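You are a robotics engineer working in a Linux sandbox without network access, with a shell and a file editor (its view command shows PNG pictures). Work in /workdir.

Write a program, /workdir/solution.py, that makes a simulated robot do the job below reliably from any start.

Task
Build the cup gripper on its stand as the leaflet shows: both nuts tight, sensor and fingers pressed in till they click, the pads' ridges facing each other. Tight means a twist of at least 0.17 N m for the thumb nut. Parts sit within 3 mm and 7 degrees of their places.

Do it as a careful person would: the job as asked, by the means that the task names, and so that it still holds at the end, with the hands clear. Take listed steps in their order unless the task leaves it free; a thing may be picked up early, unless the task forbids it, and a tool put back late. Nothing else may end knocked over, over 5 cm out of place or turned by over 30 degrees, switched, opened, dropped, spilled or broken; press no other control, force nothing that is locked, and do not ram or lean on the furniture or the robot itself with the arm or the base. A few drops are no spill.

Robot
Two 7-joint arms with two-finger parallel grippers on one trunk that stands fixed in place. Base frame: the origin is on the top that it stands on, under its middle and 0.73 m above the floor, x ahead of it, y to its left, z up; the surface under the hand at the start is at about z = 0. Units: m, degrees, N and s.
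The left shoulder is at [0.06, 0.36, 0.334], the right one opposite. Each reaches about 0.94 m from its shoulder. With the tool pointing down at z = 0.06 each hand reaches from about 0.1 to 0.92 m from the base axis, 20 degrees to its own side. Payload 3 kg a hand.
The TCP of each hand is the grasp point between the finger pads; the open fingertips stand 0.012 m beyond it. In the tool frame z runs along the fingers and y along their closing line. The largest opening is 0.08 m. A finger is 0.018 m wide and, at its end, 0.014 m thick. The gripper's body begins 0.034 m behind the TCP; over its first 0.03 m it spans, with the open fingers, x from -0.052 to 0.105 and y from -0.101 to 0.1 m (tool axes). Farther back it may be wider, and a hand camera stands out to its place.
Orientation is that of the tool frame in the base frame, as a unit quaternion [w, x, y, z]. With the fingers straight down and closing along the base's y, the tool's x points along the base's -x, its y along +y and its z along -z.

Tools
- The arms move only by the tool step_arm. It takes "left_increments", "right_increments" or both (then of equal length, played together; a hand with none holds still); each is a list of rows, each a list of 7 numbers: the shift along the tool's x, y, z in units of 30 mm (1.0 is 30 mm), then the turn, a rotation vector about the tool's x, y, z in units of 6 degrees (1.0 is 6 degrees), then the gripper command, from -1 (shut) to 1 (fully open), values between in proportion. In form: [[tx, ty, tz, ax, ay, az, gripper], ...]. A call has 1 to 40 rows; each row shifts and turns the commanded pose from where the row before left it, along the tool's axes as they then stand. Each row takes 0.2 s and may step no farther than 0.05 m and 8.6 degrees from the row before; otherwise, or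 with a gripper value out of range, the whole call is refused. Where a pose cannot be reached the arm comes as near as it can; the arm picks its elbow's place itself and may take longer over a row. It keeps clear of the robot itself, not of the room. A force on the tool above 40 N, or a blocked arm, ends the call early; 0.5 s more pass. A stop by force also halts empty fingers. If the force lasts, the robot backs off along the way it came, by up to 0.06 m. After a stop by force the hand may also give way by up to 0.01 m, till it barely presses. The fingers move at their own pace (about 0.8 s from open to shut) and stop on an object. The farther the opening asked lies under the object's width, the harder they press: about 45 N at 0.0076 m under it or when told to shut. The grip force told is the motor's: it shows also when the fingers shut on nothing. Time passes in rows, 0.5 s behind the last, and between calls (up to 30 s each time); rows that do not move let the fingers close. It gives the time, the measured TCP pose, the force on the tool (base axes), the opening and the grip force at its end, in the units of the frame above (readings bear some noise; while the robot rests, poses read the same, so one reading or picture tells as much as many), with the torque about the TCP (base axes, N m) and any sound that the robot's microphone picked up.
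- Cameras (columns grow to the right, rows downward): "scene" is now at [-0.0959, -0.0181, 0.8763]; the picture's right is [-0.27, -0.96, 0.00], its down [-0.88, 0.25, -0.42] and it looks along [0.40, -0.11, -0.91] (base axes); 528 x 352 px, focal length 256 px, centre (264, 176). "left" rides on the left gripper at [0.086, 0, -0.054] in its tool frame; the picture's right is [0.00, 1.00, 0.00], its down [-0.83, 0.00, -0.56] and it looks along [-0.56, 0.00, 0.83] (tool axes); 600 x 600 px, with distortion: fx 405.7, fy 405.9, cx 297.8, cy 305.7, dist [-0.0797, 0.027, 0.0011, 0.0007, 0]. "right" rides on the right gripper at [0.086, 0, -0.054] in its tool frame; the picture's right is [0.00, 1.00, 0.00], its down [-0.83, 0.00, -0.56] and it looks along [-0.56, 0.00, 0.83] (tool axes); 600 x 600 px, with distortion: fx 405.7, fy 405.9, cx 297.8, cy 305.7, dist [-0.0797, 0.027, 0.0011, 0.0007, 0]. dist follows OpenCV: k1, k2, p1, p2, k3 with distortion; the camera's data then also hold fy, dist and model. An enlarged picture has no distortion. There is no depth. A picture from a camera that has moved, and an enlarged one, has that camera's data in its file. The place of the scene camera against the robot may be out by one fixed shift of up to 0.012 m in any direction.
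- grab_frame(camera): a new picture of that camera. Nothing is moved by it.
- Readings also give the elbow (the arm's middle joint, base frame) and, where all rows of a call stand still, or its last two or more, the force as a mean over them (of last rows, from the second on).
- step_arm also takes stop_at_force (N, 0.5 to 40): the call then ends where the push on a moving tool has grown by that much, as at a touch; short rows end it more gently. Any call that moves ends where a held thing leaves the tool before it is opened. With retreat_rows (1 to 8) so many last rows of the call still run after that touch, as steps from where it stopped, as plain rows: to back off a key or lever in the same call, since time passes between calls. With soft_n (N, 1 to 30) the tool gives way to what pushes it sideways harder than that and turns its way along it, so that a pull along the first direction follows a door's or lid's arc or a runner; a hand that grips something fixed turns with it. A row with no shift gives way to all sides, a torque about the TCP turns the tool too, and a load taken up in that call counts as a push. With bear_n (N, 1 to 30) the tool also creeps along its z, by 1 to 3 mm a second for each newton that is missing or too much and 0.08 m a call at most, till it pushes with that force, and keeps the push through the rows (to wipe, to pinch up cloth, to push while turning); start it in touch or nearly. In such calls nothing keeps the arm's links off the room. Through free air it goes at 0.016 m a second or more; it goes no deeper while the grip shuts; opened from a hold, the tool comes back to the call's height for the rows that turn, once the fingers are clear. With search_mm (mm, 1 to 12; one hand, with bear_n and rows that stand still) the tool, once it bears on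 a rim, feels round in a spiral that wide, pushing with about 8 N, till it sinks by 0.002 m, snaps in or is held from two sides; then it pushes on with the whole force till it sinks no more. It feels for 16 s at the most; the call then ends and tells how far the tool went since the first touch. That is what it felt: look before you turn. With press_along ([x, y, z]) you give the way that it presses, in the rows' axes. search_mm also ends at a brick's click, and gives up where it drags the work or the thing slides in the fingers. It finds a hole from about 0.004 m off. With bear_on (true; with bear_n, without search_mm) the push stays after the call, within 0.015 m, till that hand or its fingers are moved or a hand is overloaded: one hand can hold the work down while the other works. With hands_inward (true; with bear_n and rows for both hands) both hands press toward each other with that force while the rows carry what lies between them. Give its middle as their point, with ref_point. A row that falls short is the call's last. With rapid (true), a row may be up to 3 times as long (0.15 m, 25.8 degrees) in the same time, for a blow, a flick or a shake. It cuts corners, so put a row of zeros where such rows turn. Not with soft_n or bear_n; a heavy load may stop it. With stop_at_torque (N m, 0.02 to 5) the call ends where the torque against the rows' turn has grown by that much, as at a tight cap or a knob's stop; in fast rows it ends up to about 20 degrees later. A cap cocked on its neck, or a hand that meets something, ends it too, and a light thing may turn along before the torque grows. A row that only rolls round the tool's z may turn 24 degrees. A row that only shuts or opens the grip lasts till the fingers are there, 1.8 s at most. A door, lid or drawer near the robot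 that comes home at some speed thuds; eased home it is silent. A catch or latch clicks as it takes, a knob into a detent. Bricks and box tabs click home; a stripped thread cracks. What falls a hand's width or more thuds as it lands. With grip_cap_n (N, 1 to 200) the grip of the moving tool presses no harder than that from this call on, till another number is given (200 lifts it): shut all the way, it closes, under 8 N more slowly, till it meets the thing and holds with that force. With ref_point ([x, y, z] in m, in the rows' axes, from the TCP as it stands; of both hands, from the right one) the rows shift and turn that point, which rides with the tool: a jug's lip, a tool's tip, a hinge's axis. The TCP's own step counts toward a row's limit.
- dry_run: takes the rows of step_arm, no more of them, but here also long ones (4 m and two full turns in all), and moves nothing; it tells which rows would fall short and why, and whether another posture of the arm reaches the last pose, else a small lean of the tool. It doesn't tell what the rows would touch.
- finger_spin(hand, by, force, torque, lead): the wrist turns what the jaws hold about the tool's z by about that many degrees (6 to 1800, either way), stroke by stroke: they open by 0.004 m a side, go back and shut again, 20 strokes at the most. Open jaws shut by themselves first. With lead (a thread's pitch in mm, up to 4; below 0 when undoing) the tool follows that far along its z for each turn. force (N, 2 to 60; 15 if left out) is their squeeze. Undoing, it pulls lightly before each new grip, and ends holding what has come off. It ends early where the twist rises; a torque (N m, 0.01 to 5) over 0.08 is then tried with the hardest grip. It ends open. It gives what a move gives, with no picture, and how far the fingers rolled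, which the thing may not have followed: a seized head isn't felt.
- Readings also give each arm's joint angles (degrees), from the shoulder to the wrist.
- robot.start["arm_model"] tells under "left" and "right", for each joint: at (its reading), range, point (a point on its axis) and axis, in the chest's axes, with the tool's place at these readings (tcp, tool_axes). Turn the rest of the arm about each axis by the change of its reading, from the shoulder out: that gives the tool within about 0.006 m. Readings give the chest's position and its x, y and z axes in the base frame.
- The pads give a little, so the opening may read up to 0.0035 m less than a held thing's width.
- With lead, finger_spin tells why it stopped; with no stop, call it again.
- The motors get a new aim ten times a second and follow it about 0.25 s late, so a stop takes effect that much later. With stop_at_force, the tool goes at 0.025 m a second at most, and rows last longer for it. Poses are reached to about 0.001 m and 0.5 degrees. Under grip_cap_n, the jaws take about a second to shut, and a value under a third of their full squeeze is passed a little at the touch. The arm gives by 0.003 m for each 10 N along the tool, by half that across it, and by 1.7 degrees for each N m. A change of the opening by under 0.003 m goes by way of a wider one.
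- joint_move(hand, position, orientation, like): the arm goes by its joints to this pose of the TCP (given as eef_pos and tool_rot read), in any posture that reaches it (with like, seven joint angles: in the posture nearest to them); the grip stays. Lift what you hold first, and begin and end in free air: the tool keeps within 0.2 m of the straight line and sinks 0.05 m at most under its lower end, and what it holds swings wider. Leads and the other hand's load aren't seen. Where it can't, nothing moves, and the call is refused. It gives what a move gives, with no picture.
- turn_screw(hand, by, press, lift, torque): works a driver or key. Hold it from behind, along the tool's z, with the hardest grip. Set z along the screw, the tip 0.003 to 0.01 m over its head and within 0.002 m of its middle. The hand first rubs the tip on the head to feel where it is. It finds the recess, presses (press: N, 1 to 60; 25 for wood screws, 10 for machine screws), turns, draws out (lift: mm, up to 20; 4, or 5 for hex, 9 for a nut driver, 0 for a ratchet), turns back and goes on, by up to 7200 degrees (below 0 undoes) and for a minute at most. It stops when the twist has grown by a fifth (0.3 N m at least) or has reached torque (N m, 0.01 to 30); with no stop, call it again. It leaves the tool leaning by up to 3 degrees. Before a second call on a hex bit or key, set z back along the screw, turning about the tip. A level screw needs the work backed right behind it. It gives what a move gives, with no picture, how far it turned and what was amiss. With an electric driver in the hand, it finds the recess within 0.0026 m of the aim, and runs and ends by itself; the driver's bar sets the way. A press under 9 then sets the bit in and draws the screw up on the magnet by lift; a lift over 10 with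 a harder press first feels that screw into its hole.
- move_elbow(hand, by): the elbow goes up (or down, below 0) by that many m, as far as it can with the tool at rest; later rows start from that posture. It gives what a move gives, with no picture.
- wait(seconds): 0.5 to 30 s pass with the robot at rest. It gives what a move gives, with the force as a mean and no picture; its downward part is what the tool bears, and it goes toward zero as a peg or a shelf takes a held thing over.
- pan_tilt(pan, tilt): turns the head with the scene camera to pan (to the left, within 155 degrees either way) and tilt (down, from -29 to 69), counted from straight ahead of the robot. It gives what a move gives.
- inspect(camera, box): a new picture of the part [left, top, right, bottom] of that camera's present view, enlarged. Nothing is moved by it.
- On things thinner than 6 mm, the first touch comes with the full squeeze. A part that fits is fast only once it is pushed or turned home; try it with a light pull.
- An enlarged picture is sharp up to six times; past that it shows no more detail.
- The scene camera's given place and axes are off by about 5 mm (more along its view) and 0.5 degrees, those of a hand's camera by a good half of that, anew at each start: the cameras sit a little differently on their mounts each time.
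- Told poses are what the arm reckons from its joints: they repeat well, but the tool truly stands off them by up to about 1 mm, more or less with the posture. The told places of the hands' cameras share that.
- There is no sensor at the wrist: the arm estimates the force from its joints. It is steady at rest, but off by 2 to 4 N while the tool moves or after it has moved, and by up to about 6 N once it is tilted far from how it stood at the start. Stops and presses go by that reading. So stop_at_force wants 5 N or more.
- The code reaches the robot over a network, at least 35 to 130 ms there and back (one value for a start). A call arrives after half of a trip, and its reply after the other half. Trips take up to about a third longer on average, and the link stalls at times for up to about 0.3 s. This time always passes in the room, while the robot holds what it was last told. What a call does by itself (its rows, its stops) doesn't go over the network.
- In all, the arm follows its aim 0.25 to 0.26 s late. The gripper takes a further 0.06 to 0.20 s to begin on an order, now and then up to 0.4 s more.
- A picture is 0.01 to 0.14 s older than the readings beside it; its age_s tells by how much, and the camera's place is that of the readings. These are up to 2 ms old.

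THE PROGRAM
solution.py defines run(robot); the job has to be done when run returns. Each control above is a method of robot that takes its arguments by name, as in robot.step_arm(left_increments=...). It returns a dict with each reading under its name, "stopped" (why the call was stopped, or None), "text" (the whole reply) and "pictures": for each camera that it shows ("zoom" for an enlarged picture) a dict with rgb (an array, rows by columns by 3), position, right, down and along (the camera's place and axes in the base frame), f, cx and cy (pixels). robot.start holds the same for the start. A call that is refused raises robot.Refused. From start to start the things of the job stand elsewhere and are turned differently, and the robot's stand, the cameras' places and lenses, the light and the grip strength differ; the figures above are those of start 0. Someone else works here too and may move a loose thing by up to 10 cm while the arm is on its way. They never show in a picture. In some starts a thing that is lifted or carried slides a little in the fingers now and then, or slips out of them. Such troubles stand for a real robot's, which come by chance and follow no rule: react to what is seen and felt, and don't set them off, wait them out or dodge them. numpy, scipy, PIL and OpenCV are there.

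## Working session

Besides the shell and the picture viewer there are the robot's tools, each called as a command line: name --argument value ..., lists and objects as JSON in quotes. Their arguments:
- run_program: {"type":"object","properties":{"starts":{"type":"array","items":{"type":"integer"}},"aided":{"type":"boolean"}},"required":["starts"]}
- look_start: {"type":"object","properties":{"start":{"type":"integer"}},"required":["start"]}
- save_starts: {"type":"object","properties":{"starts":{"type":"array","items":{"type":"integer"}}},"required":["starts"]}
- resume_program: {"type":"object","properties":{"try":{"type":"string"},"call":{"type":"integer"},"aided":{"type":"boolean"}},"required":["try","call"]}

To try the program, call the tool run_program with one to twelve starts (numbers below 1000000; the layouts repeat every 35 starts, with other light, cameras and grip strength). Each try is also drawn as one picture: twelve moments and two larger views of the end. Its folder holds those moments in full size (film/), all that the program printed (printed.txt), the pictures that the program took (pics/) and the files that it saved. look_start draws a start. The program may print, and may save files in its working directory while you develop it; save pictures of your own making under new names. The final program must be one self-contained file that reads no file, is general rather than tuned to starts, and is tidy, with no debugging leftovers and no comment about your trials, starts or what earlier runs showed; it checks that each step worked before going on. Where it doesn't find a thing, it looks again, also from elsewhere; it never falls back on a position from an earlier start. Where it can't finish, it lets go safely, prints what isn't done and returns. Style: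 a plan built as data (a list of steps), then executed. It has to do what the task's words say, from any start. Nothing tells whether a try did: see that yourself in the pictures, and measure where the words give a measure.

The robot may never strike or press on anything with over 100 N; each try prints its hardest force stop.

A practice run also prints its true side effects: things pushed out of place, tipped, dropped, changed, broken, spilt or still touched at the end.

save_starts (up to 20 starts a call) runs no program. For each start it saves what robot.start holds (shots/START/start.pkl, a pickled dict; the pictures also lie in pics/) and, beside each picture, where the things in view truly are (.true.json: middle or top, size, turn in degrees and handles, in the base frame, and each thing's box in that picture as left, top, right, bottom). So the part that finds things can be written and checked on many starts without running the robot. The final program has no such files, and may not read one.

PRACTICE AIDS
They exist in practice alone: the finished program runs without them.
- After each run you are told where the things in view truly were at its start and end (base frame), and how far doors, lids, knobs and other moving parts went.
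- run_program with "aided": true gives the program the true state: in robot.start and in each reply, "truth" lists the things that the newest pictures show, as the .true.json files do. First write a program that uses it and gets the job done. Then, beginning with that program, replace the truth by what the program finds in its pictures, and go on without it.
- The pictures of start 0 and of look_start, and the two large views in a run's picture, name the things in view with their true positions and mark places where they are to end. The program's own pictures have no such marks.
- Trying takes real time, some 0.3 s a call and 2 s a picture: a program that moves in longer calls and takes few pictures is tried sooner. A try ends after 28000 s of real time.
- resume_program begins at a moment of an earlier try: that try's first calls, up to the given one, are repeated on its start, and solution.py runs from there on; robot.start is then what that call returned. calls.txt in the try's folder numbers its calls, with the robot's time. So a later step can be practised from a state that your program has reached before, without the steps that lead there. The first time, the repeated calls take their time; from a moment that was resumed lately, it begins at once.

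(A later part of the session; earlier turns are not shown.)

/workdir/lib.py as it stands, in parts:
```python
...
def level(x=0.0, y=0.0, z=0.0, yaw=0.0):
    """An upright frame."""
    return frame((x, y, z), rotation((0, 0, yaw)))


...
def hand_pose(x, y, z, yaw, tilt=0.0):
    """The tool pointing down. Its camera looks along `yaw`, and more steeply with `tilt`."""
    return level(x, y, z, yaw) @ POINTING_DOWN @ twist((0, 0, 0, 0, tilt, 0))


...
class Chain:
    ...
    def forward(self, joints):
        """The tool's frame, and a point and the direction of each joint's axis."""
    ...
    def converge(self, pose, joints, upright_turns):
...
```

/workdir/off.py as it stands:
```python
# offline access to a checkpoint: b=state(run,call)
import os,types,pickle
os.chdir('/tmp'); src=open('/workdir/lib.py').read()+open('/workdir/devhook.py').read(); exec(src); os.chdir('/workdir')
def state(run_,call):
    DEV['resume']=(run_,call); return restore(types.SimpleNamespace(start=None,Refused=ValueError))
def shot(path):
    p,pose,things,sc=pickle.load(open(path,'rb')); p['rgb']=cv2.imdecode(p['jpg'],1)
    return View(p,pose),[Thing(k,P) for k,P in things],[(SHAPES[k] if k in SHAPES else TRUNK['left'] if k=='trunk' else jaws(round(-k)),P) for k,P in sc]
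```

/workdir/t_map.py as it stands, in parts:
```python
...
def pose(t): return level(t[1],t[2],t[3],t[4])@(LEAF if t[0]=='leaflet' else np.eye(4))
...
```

```bash
cd /workdir
export OMP_NUM_THREADS=1; cat > t_near.py <<'E'
from off import *
b=state('024_start0',1044); arm=b.arms[1]; C=arm.chain
print(C.range.T); print(C.forward(arm.joints)[1].round(), arm.pose[:3,3])
rng=np.random.default_rng(0)
for r in (120,140,170):
  for dyaw in (0,30,60,90,180):
    row=[]
    for tilt in (0,24,36,45,55,65,-24,-45):
        P=level(*C.base,0,-84)@hand_pose(r,0,28,dyaw,tilt); sols=[]
        for k in range(14):
            j=C.converge(P,rng.uniform(*C.range.T),0)
            if j is not None: sols.append(j)
        if sols:
            j=min(sols,key=lambda j:abs(j[2])); row.append('t%d:%d %s'%(tilt,len(sols),j.round().astype(int).tolist()))
    print(r,dyaw,*row)
E
timeout 500 python3 t_near.py
```

```text
[[-164.  -99. -164.    6. -164.  -33. -209.]
 [ 164.   99.  164.  174.  164.  179.  119.]]
[[  60. -360.  334.]
 [  60. -360.  334.]
 [ -55. -279.  617.]
 [ -17. -343.  651.]
 [ 212. -656.  586.]
 [ 212. -656.  586.]
 [ 267. -724.  479.]] [ 267.2 -724.5  379.1]
120 0 t24:1 [-112, 33, 37, 159, 139, -24, -130] t36:4 [40, 92, -62, 170, 90, 111, -52] t45:7 [32, 93, -62, 163, 81, 113, -56] t55:10 [-102, 19, 15, 165, -8, 52, 6] t65:8 [-81, 26, -2, 158, 1, 62, -1]
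120 30 t24:2 [-98, 33, 39, 163, 124, -27, -127] t45:9 [-122, 18, 40, 171, -40, 48, 16] t55:7 [-83, 19, 11, 166, -22, 52, 6] t65:3 [-117, 35, 37, 157, -38, 72, 22] t-45:4 [129, 54, 8, 168, -156, -2, -14]
120 60 t24:4 [-68, 28, 27, 168, 116, -21, -131] t45:5 [-139, 34, 61, 171, -71, 68, 24] t55:5 [71, 93, -52, 163, 75, 100, -74] t65:6 [-25, 26, -20, 164, -16, 54, -7] t-45:1 [156, 53, 39, 161, 158, -14, 60]
120 90 t36:2 [-28, 36, 10, 166, 122, -23, -142] t45:2 [17, 56, -46, 155, -147, -27, 111] t55:4 [104, 93, -41, 170, 85, 99, -77] t65:8 [-26, 25, -7, 169, -43, 53, 7] t-24:1 [14, -31, -125, 169, 137, -6, 105]
120 180 t55:5 [93, 63, 12, 165, 154, -9, -143] t65:3 [89, 71, 10, 157, 157, -20, -151] t-24:1 [61, -36, -135, 161, 130, -27, 61] t-45:6 [-156, 27, 53, 169, -41, 51, -151]
140 0 t36:7 [-1, 28, -61, 171, 50, 47, -34] t45:7 [4, 47, -62, 164, 56, 68, -41] t55:7 [-48, 23, -29, 161, 17, 56, -13] t65:6 [-15, 50, -50, 151, 40, 80, -36]
140 30 t0:4 [-60, 13, -7, 170, 154, 4, -167] t24:3 [-88, 31, 26, 157, 139, -25, -147] t36:2 [2, -63, -111, 169, -81, 88, 37] t45:8 [-27, 17, -36, 170, 2, 41, -14] t55:4 [17, 55, -57, 160, 47, 70, -50] t65:8 [-53, 27, -13, 156, -7, 62, -6] t-45:2 [125, 57, 7, 171, -144, 3, -30]
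140 60 t0:1 [-103, 13, 5, 169, -158, 3, 84] t45:8 [-96, 15, 28, 171, -52, 47, 10] t55:5 [29, 47, -51, 166, 37, 52, -49] t65:4 [-7, 32, -34, 162, -4, 53, -18] t-24:2 [-8, -35, -146, 170, -158, 4, 26] t-45:2 [151, 58, 57, 167, 121, -15, 111]
140 90 t0:3 [-103, 13, 5, 169, -158, 3, 54] t24:4 [-12, 29, -16, 166, 138, -8, -170] t45:1 [-9, 46, -15, 152, 157, -26, -185] t55:6 [-96, 26, 41, 170, -71, 67, 17] t65:7 [-104, 44, 49, 163, -72, 91, 25] t-24:2 [18, -32, -132, 163, 156, -8, 82] t-45:1 [-157, 45, 13, 152, -154, -26, 2]
140 180 t0:3 [-105, 13, 5, 170, -157, 3, -39] t55:3 [97, 66, 11, 165, 157, -4, -146] t65:1 [-108, -77, -156, 168, 108, -27, -95] t-24:5 [-68, 31, -22, 153, -157, -24, -28] t-45:7 [-37, 18, -37, 168, 21, 46, -195]
170 0 t0:3 [-67, 14, -1, 166, 148, 1, -132] t24:4 [153, 93, 65, 170, -97, 105, 50] t36:6 [-105, 11, 18, 170, -8, 37, 6] t55:7 [-77, 21, -6, 157, 3, 57, -2] t65:7 [-38, 37, -36, 149, 23, 72, -21]
170 30 t0:2 [-50, 14, -11, 169, 135, 4, -142] t36:6 [-155, 31, 63, 166, -60, 57, 25] t45:7 [-33, 18, -34, 165, -1, 44, -14] t55:7 [-48, 22, -19, 159, -7, 54, -9] t65:8 [-93, 29, 19, 151, -26, 70, 9] t-45:4 [124, 63, 13, 171, -145, 10, -23]
170 60 t0:2 [-72, 15, 1, 165, 154, 0, -201] t24:1 [-20, 38, -50, 154, -146, -21, 102] t36:5 [-122, 14, 45, 171, -62, 44, 10] t45:6 [-38, 14, -24, 169, -33, 40, -5] t55:6 [-13, 25, -37, 164, -13, 46, -16] t65:6 [-88, 30, 26, 155, -45, 72, 11] t-45:2 [-21, -58, -122, 164, 127, -12, 111]
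170 90 t0:3 [-94, 15, -1, 164, -158, -1, 57] t24:3 [-28, 26, -3, 171, 103, -13, -138] t36:1 [-25, 37, -5, 157, 132, -23, -166] t45:7 [-12, 46, -18, 149, 155, -27, -189] t55:9 [-18, 20, -27, 170, -51, 43, 0] t65:7 [-72, 28, 23, 162, -62, 70, 13] t-24:3 [28, -31, -154, 159, -158, -10, 24] t-45:2 [118, 79, 47, 171, -83, 68, -92]
170 180 t0:4 [-70, 15, 0, 165, 151, 0, 43] t55:3 [101, 71, 11, 167, 157, 3, -143] t65:2 [100, 74, -23, 171, -106, -7, 85] t-24:2 [-27, -93, -115, 170, -97, 104, -130] t-45:8 [-111, 17, 23, 163, -11, 47, -172]
```

```bash
cd /workdir && wc -l src/* && cat build.sh x.py devhook.py
```

```text
   15 src/00_head.py
  256 src/10_geometry.py
   61 src/20_parts.py
  143 src/30_vision.py
  221 src/35_detect.py
  258 src/40_arm.py
   39 src/50_room.py
   56 src/55_table.py
  198 src/60_planning.py
  139 src/70_survey.py
  361 src/75_builder.py
   54 src/80_plan.py
   44 src/kin0.py
 1845 total
#!/bin/bash
# build.sh            : final solution.py (lines ending in "# dev" dropped)
# build.sh lib.py     : same, for import
# build.sh dev [file] : solution.py with dev lines, devhook.py and an optional extra file
python3 - "$@" <<'PY'
import sys,glob
a=sys.argv[1:]; dev=a[:1]==['dev']
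t='\n\n'.join(open(f).read().rstrip('\n')+'\n' for f in sorted(glob.glob('/workdir/src/[0-9][0-9]_*.py')))
if dev: t+='\n'+''.join(open('/workdir/'+f).read() for f in ['devhook.py']+a[1:])
else: t=''.join(l for l in t.splitlines(True) if not l.rstrip().endswith('# dev'))
open('/workdir/'+(a[0] if a and not dev else 'solution.py'),'w').write(t)
PY
DEV.update(fast=True,keep=True,resume=('022_start0',856))

# ---- dev hooks
import pickle,os,sys,time,traceback
np.set_printoptions(precision=2,suppress=True,linewidth=220)
DEV=dict(n=0,calls=0,fast=False,resume=None,t=0,after=None,keep=False)
LOG=open('log.txt','w')
def trace(*a): print('%4d'%DEV['t'],*a,file=LOG,flush=True)
def listing(T): return ' '.join('%s(%d,%d,%d|%.2f)'%(t.kind,*t.pose[:2,3],yaw_of(t.pose),t.score) for t in T)
def describe(P,n=0):
    if P[2,2]<0: return '[%d %d %d yaw %d tilt %d]'%(*P[:3,3],np.degrees(np.arctan2(-P[0,1],P[1,1])),np.degrees(np.arcsin(P[2,0])))
    return str(np.round([*P[:3,3],yaw_of(P)],n))
def sound(arm): return [l for l in arm.text.split('\n') if 'sound' in l.lower() or 'hear' in l.lower()]
def show(tag,view,things,screens=()):
    im=(255*(view.rgb[:,:,::-1]/255.)**.7).astype('u1').copy()
    for k,t in enumerate(things):
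        px=view.outline(t.shape,t.pose,list(screens)+[o.solid for o in things if o is not t and len(things)<20 and tag=='aside'])[1]
        for u,v in px: cv2.circle(im,(int(round(u*16)),int(round(v*16))),12,(255,0,255),-1,cv2.LINE_AA,4)
        if tag=='round' and len(px): cv2.putText(im,'%s %.2f'%(t.kind,t.score),tuple(int(c) for c in px.mean(0)),0,.45,(0,255,255),1,cv2.LINE_AA)
    DEV['n']+=1; name='o%03d_%s_%s'%(DEV['n'],tag,things[0].kind if tag not in('round','aside') else '')
    cv2.imwrite(name+'.jpg',im); trace('   #',name)
    if tag!='round' or DEV['keep']: pickle.dump((dict(jpg=cv2.imencode('.png' if DEV['keep'] else '.jpg',view.rgb,[1,95])[1],f=view.f,cx=view.centre[0]+.5,cy=view.centre[1]+.5),view.pose,[(t.kind,t.pose) for t in things],[(next((k for k in SHAPES if SHAPES[k] is b),None) or ('trunk' if b in TRUNK.values() else float(2*b.solids[0].outline[:,1].max())),p) for b,p in screens]),open(name+'.pkl','wb'))
class Counted:
    def __init__(s,robot): s.r=robot; s.start=robot.start; s.Refused=robot.Refused
    def __getattr__(s,name):
        def f(**k):
            DEV['calls']+=1; r=getattr(s.r,name)(**k); DEV['t']=r.get('time',DEV['t'])
            extra={k:v for k,v in r.items() if not k.startswith(('left','right','chest','head','every row','stopped')) and 'times;' not in k and k not in('stopped','text','time','pictures','truth')}
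            if extra: trace('   EXTRA',name,extra)
            elif name!='dry_run' and any(w in r.get('text','') for w in ('click','thud','crack')): trace('   TEXT',r['text'][:150],r['text'][-150:])
            return r
        return f
def flat(x):
    if isinstance(x,Thing): return ('T',type(x).__name__,{k:flat(v) for k,v in vars(x).items()})
    if isinstance(x,Grip): return ('G',vars(x))
    return [flat(y) for y in x] if isinstance(x,list) else x
def unflat(x):
    if isinstance(x,tuple) and x[0]=='T': return globals()[x[1]](**{k:unflat(v) for k,v in x[2].items()})
    if isinstance(x,tuple) and x[0]=='G': return Grip(**x[1])
    return [unflat(y) for y in x] if isinstance(x,list) else x
def checkpoint(b,tag,loc=None):
    for a in b.arms: a.call('wait',seconds=.5) if a is b.active and tag=='lowered' else None
    trace('== checkpoint',tag,'call',DEV['calls'])
    pickle.dump(dict(table={k:flat(v) for k,v in vars(b.table).items()},arms=[{k:flat(v) for k,v in vars(a).items() if k not in('robot','chain','reply')} for a in b.arms],
      active=b.active and b.active.name,wanted=b.wanted,model=DEV['start'],seat=loc and loc.get('seat'),fseat=loc and loc['fitting'].seat),open('state%d.pkl'%DEV['calls'],'wb'))
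    if DEV.get('until')==tag or DEV.get('until')==(tag,loc and loc['step'].kind): raise SystemExit
def fail_fast(e):
    trace('SETBACK',e)
    if DEV['fast']: raise SystemExit
def restore(robot):
    run_,call=DEV['resume']; S=pickle.load(open('/workdir/runs/%s/state%d.pkl'%(run_,call),'rb')); now=robot.start
    robot.start=DEV['start']=S['model']; b=Builder(robot); DEV['calls']=call
    vars(b.table).update({k:unflat(v) for k,v in S['table'].items()})
    for a,d in zip(b.arms,S['arms']): vars(a).update({k:unflat(v) for k,v in d.items()})
    b.active=next((a for a in b.arms if a.name==S['active']),None); b.wanted=S['wanted']; b.S=S
    for a in b.arms: a.stand=a.stand if a.stand is not None else level(359.8,-149.4,0,90)
    return b
real_run=run
def run(robot):
    robot=Counted(robot); DEV['start']={k:v for k,v in robot.start.items() if k!='truth'}
    try:
        if not DEV['resume']: return real_run(robot)
        b=restore(robot)
        if DEV['after']: DEV['after'](b)
        for step in PLAN: b.carry_out(step)
        b.park()
    except SystemExit: pass
    finally: trace('end',DEV['calls'])
```

```bash
cd /workdir && cat src/00_head.py src/10_geometry.py src/20_parts.py
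```

```text
"""Builds the cup gripper on its stand.

Lengths are in millimetres and angles in degrees, except in the calls to the robot.
"""
import contextlib
import functools
import itertools
from dataclasses import dataclass, field

import cv2
import numpy as np
from numpy.linalg import inv, norm
from scipy.optimize import least_squares
from scipy.spatial import cKDTree
from scipy.spatial.transform import Rotation
# ---------------------------------------------------------------- geometry

def rotation(vector):
    """Rotation matrix of a rotation vector in degrees."""
    return cv2.Rodrigues(np.radians(np.asarray(vector, float)))[0]


def rotation_vector(matrix):
    return Rotation.from_matrix(matrix).as_rotvec(degrees=True)


def frame(position=(0, 0, 0), axes=np.eye(3)):
    result = np.eye(4)
    result[:3, :3], result[:3, 3] = axes, position
    return result


def level(x=0.0, y=0.0, z=0.0, yaw=0.0):
    """An upright frame."""
    return frame((x, y, z), rotation((0, 0, yaw)))


def twist(values):
    """A frame from a shift and a rotation vector."""
    return frame(values[:3], rotation(values[3:]))


def offset(a, b):
    """The twist that leads from frame a to frame b, in a's axes."""
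    step = inv(a) @ b
    return np.r_[step[:3, 3], rotation_vector(step[:3, :3])]


def apply(pose, points):
    return np.asarray(points, float) @ pose[:3, :3].T + pose[:3, 3]


def yaw_of(pose):
    return np.degrees(np.arctan2(pose[1, 0], pose[0, 0]))


def wrap(angle, period=360.0):
    return (angle + period / 2) % period - period / 2


def unit(vectors):
    return vectors / np.maximum(norm(vectors, axis=-1, keepdims=True), 1e-9)


def lifted(pose, height):
    return level(z=height) @ pose


def gap(a, b):
    """Level distance between the origins of two frames."""
    return norm(a[:2, 3] - b[:2, 3])


def near(a, b, distance, angle):
    way = offset(a, b)
    return norm(way[:3]) < distance and norm(way[3:]) < angle


def upright(pose):
    """The pose, set level on the table."""
    return level(*pose[:2, 3], 0, yaw_of(pose))


def rectangle(x0, x1, y0, y1):
    return np.array([(x0, y0), (x1, y0), (x1, y1), (x0, y1)], float)


def circle(radius, x=0.0, y=0.0, corners=32):
    angles = np.linspace(0, 2 * np.pi, corners, endpoint=False)
    return np.c_[x + radius * np.cos(angles), y + radius * np.sin(angles)]


def at_height(points, z):
    return np.c_[points, np.full(len(points), z)]


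def walk(outline, spacing):
    """Points along a closed counter-clockwise outline, with their outward normals."""
    points, normals = [], []
    for a, b in zip(outline, np.roll(outline, -1, axis=0)):
        count = max(1, round(norm(b - a) / spacing))
        points.append(a + np.outer((np.arange(count) + 0.5) / count, b - a))
        normals.append(np.tile(unit(np.array([b[1] - a[1], a[0] - b[0]])), (count, 1)))
    return np.vstack(points), np.vstack(normals)


class Prism:
    """An upright convex solid whose top edge may be bevelled."""

    def __init__(self, outline, bottom, top, bevel=0.0):
        self.outline, self.bottom, self.top, self.bevel = np.array(outline, float), bottom, top, bevel
        points, normals = walk(self.outline, np.inf)
        sides = np.c_[at_height(normals, 0), np.sum(points * normals, axis=1)]
        planes = [sides, [(0, 0, 1, top), (0, 0, -1, -bottom)]]
        if bevel:
            planes.append((sides + (0, 0, 1, top - bevel)) / np.sqrt(2))
        self.planes = np.vstack(planes)
        self.corners = np.vstack([at_height(self.outline, bottom), at_height(self.outline, top)])

    def distance(self, points):
        """How far at least the points lie outside; below zero inside."""
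        return np.max(self.planes[:, :3] @ points.T - self.planes[:, 3:], axis=0)

    def hides(self, points, eye):
        """Which of the lines from the points to the eye pass through this solid."""
        outside = self.planes[:, :3] @ points.T - self.planes[:, 3:]
        rate = (self.planes[:, :3] @ eye - self.planes[:, 3])[:, None] - outside + 1e-9
        crossing, leaving = -outside / rate, rate > 0
        return np.where(leaving, 0, crossing).max(axis=0) < np.where(leaving, crossing, 1).min(axis=0)

    def rims(self, spacing):
        """Rows of point, tangent and the normals of the two faces that meet there."""
        points, normals = walk(self.outline, spacing)
        side, up = at_height(normals, 0), np.tile((0, 0, 1.0), (len(points), 1))
        along = np.cross(up, side)
        rows = [np.c_[at_height(points, self.bottom), along, side, -up],
                np.c_[at_height(points - self.bevel * normals, self.top), along, side, up]]
        if self.bevel:
            rows.append(np.c_[at_height(points, self.top - self.bevel), along, side, unit(side + up)])
        return rows

    def heights(self, spacing):
        count = max(1, round((self.top - self.bevel - self.bottom) / spacing))
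        return self.bottom + (np.arange(count) + 0.5) / count * (self.top - self.bevel - self.bottom)

    def edges(self, spacing):
        rows = self.rims(spacing)
        normals = self.planes[:len(self.outline), :3]
        for corner, after, before in zip(self.outline, normals, np.roll(normals, 1, axis=0)):
            if after @ before < 0.6:
                rows.append([(*corner, z, 0, 0, 1, *after, *before) for z in self.heights(spacing)])
        return np.vstack(rows)

    def limbs(self, eye, spacing):
        """Edges that depend on the point of view."""
        return np.zeros((0, 12))


class Cylinder(Prism):
    def __init__(self, radius, bottom, top, bevel=0.0, x=0.0, y=0.0):
        super().__init__(circle(radius, x, y, 48 if radius > 20 else 32 if radius > 6 else 16), bottom, top, bevel)
        self.radius, self.centre = radius, np.array([x, y])

    def limbs(self, eye, spacing):
        towards = eye[:2] - self.centre
        if norm(towards) < 2 * self.radius:
            return np.zeros((0, 12))
        rows = []
        for side in (-1, 1):
            angle = np.arctan2(towards[1], towards[0]) + side * np.arccos(self.radius / norm(towards))
            out = np.array([np.cos(angle), np.sin(angle), 0])
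            rows += [(*(self.centre + self.radius * out[:2]), z, 0, 0, 1, *out, *out) for z in self.heights(spacing)]
        return np.array(rows)


def box(half_x, half_y, bottom, top, bevel=0.0, x=0.0, y=0.0):
    return Prism(rectangle(x - half_x, x + half_x, y - half_y, y + half_y), bottom, top, bevel)


class Body:
    """Solids that belong together."""

    def __init__(self, solids):
        self.solids = solids
        self.corners = np.vstack([solid.corners for solid in solids])
        self.low, self.high = self.corners.min(axis=0), self.corners.max(axis=0)
        self.middle = (self.low + self.high) / 2
        self.radius = norm(self.corners - self.middle, axis=1).max()

    def distance(self, points):
        return np.min([solid.distance(points) for solid in self.solids], axis=0)

    def holds(self, points):
        return self.distance(points) < 0

    def hides(self, points, eye):
        aside = self.middle - eye
        result = aside @ aside - np.maximum(unit(points - eye) @ aside, 0) ** 2 < self.radius ** 2
        if result.any():
            result[result] = np.any([solid.hides(points[result], eye) for solid in self.solids], axis=0)
        return result


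def hidden(points, eye, screens):
    """Which points lie behind any of the (body, pose) pairs."""
    result = np.zeros(len(points), bool)
    for body, pose in screens:
        back = inv(pose)
        result |= body.hides(apply(back, points), apply(back, eye))
    return result


class Shape(Body):
    """A body that is known by its edges. The holes in its tops are given as (outline, height)."""

    def __init__(self, solids, holes=(), spacing=2.0):
        super().__init__(solids)
        self.holes, self.spacing = holes, spacing
        rows = np.vstack([solid.edges(spacing) for solid in solids])
        point, first, second = rows[:, :3], rows[:, 6:9], rows[:, 9:]
        filled = sum(self.holds(point + 0.1 * way).astype(int)
                     for way in (first + second, first - 1.3 * second, second - 1.3 * first))
        rows = [rows[filled % 2 == 0]]
        for outline, z in holes:
            points, normals = walk(outline, spacing)
            up = np.tile((0, 0, 1.0), (len(points), 1))
            way_out = up * (1 + 4 * self.holds(at_height(points, z + 0.2)))[:, None]
            rows.append(np.c_[at_height(points, z), np.cross(up, at_height(normals, 0)), way_out, up])
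        self.fixed_edges = np.vstack(rows)
        self.cloud = self.surface(max(spacing, 2.5))

    def edges(self, eye):
        """Points and tangents of the edges that show from the eye."""
        rows = np.vstack([self.fixed_edges] + [solid.limbs(eye, self.spacing) for solid in self.solids])
        shown = ~self.hides(rows[:, :3] + 0.15 * (rows[:, 6:9] + rows[:, 9:]), eye)
        return rows[shown, :3], rows[shown, 3:6]

    def tops(self, spacing):
        """Points on the faces that look up."""
        xs, ys = (np.arange(self.low[i] + spacing / 2, self.high[i], spacing) for i in (0, 1))
        grid = np.stack(np.meshgrid(xs, ys), axis=-1).reshape(-1, 2)
        found = []
        for solid in self.solids:
            points = at_height(grid, solid.top + 0.1)
            found.append(points[(solid.distance(points - (0, 0, 0.2)) < 0) & ~self.holds(points)])
        found = np.vstack(found)
        for outline, z in self.holes:
            found = found[Prism(outline, z - 1, z + 1).distance(found) > 0]
        return found

    def surface(self, spacing):
        """Points all over the sides and tops, for keeping clear of them."""
        walls = [at_height(np.vstack([solid.outline, walk(solid.outline, spacing)[0]]), z) for solid in self.solids
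                 for z in np.linspace(solid.bottom, solid.top, 2 + int((solid.top - solid.bottom) / (2 * spacing)))]
        return np.vstack(walls + [self.tops(2 * spacing)])


class Group:
    """(shape, pose) pairs that are seen as one shape."""

    def __init__(self, members):
        self.members = members
        self.corners = np.vstack([apply(pose, shape.corners) for shape, pose in members])
        self.middle = (self.corners.min(axis=0) + self.corners.max(axis=0)) / 2

    def edges(self, eye):
        found = [(shape.edges(apply(inv(pose), eye)), pose) for shape, pose in self.members]
        points = np.vstack([apply(pose, points) for (points, _), pose in found])
        tangents = np.vstack([tangents @ pose[:3, :3].T for (_, tangents), pose in found])
        shown = ~hidden(points + 0.8 * unit(eye - points), eye, self.members)
        return points[shown], tangents[shown]
# ------------------------------------------------------------------- parts

EDGE_CONTRAST = 0.06
ROD = 20.0
ROD_TIP = 115.0


def rod_holes(radius, z):
    return [(circle(radius, x, corners=20), z) for x in (-ROD, ROD)]


def rounded(half_x, half_y, radius):
    arc = circle(radius, corners=16)
    return np.vstack([np.roll(arc, -4 * i, axis=0)[:5] + (sx * (half_x - radius), sy * (half_y - radius))
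                      for i, (sx, sy) in enumerate(((1, 1), (-1, 1), (-1, -1), (1, -1)))])


def teeth(count, outline, bottom, top):
    return [Prism(outline @ rotation((0, 0, 360 * i / count))[:2, :2], bottom, top) for i in range(count)]


SHAPES = dict(
    stand=Shape([box(69.7, 54.7, 0, 8, 0.9), Cylinder(24, 8, 20), Cylinder(31, 20, 28, 0.8)]
                + [Cylinder(2.85, 28, ROD_TIP, 1, x) for x in (-ROD, ROD)],
                [(circle(4.15, x, y, 16), 8.8) for x in (-58, 58) for y in (-43, 43)], 3),
    disc=Shape([Cylinder(29, 0.3, 11.7)], rod_holes(3.55, 11.7)),
    ring=Shape([Cylinder(29, 0.3, 9.8)], rod_holes(3.55, 9.8) + [(circle(11.05), 9.8)]),
    motor=Shape([Cylinder(29, 0.3, 29.8), Cylinder(3, 29.8, 48, 1)], rod_holes(3.5, 29.8)),
    rail=Shape([box(82, 26, 0, 8)] + [box(83, 3.3, 8, 19, 0.8, y=y) for y in (-22.7, 22.7)]
               + [box(2, 19.4, 8, 19, 0.8, x) for x in (-81, 81)] + [box(4.2, 8.25, 8, 18.6, x=x) for x in (-28.9, 28.9)]
               + [box(6.3, 4.4, 8, 19, 0.8, x, y) for x in (-72.7, 72.7) for y in (-15, 15)],
               rod_holes(3.5, 8) + [(circle(3.5, corners=20), 8)], 3),
    pinion=Shape([Cylinder(8.1, 0, 10, 0.4)] + teeth(16, rectangle(7.5, 9.1, -0.68, 0.68), 0.4, 9.5),
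                 [(circle(3.2, corners=20), 9.2), (circle(4, corners=20), 10)], 1.5),
    slide=Shape([box(12, 19, 0, 22, 0.8), Prism(rectangle(12, 80, -19, -9.3), 0, 10)],
                [(rectangle(-5, 5, -11, 11), 22)]),
    stop=Shape([box(6, 10, 0, 22)], spacing=1.5),
    cover=Shape([Prism(rounded(32, 26, 3), 0, 10, 0.3)], rod_holes(3.7, 10) + [(circle(5, corners=20), 10)]),
    nut=Shape([Cylinder(7, 0, 5), Cylinder(11.1, 5, 16, 0.4)], [(circle(3.7, corners=20), 16)], 1.5),
    sensor=Shape([Cylinder(4.5, 0, 8.5), Cylinder(7, 8.5, 31, 1)], [(circle(3.5, corners=20), 31.5)], 1.5),
    finger=Shape([box(4, 10, 0, 16), box(7, 14, 16, 30, 0.5), box(4, 11, 30, 72, 1.2)]),
    pad=Shape([box(8.5, 15.5, 0, 34),
               Prism([(8.5, 3), (15, 13), (15, 15.5), (8.5, 15.5)], 0, 34),
               Prism([(8.5, -3), (8.5, -15.5), (15, -15.5), (15, -13)], 0, 34)], spacing=1.5),
    holder=Shape([box(85, 28, 0, 12, 0.5)] + [box(8, 14.5, 12, 24, 0.8, x) for x in (-62, 62)]
                 + [Cylinder(8, 12, 18)], spacing=4),
    leaflet=Shape([Prism([(-96, 0), (96, 0), (0, 265)], -210, 210)], spacing=8),
    notebook=Shape([box(77, 105, 0, 13)], spacing=6),
)


def trunk(left_shoulder, right_shoulder):
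    """The robot's mast and the feet and shoulders of its arms. A shoulder is slim on the side that its arm works on."""
    solids = [Prism(circle(60, -18, 0, 12), 0, 120), box(45, 26, 120, 600, x=-15)]
    for y, radius in ((360, left_shoulder), (-360, right_shoulder)):
        solids += [box(85, 98, 0, 60, x=-15, y=y), Prism(circle(76, 60, y, 12), 0, 190),
                   Prism(circle(radius, 60, y, 12), 190, 420)]
    return Shape(solids, spacing=12)


TRUNK = dict(left=trunk(80, 125), right=trunk(125, 80))
```

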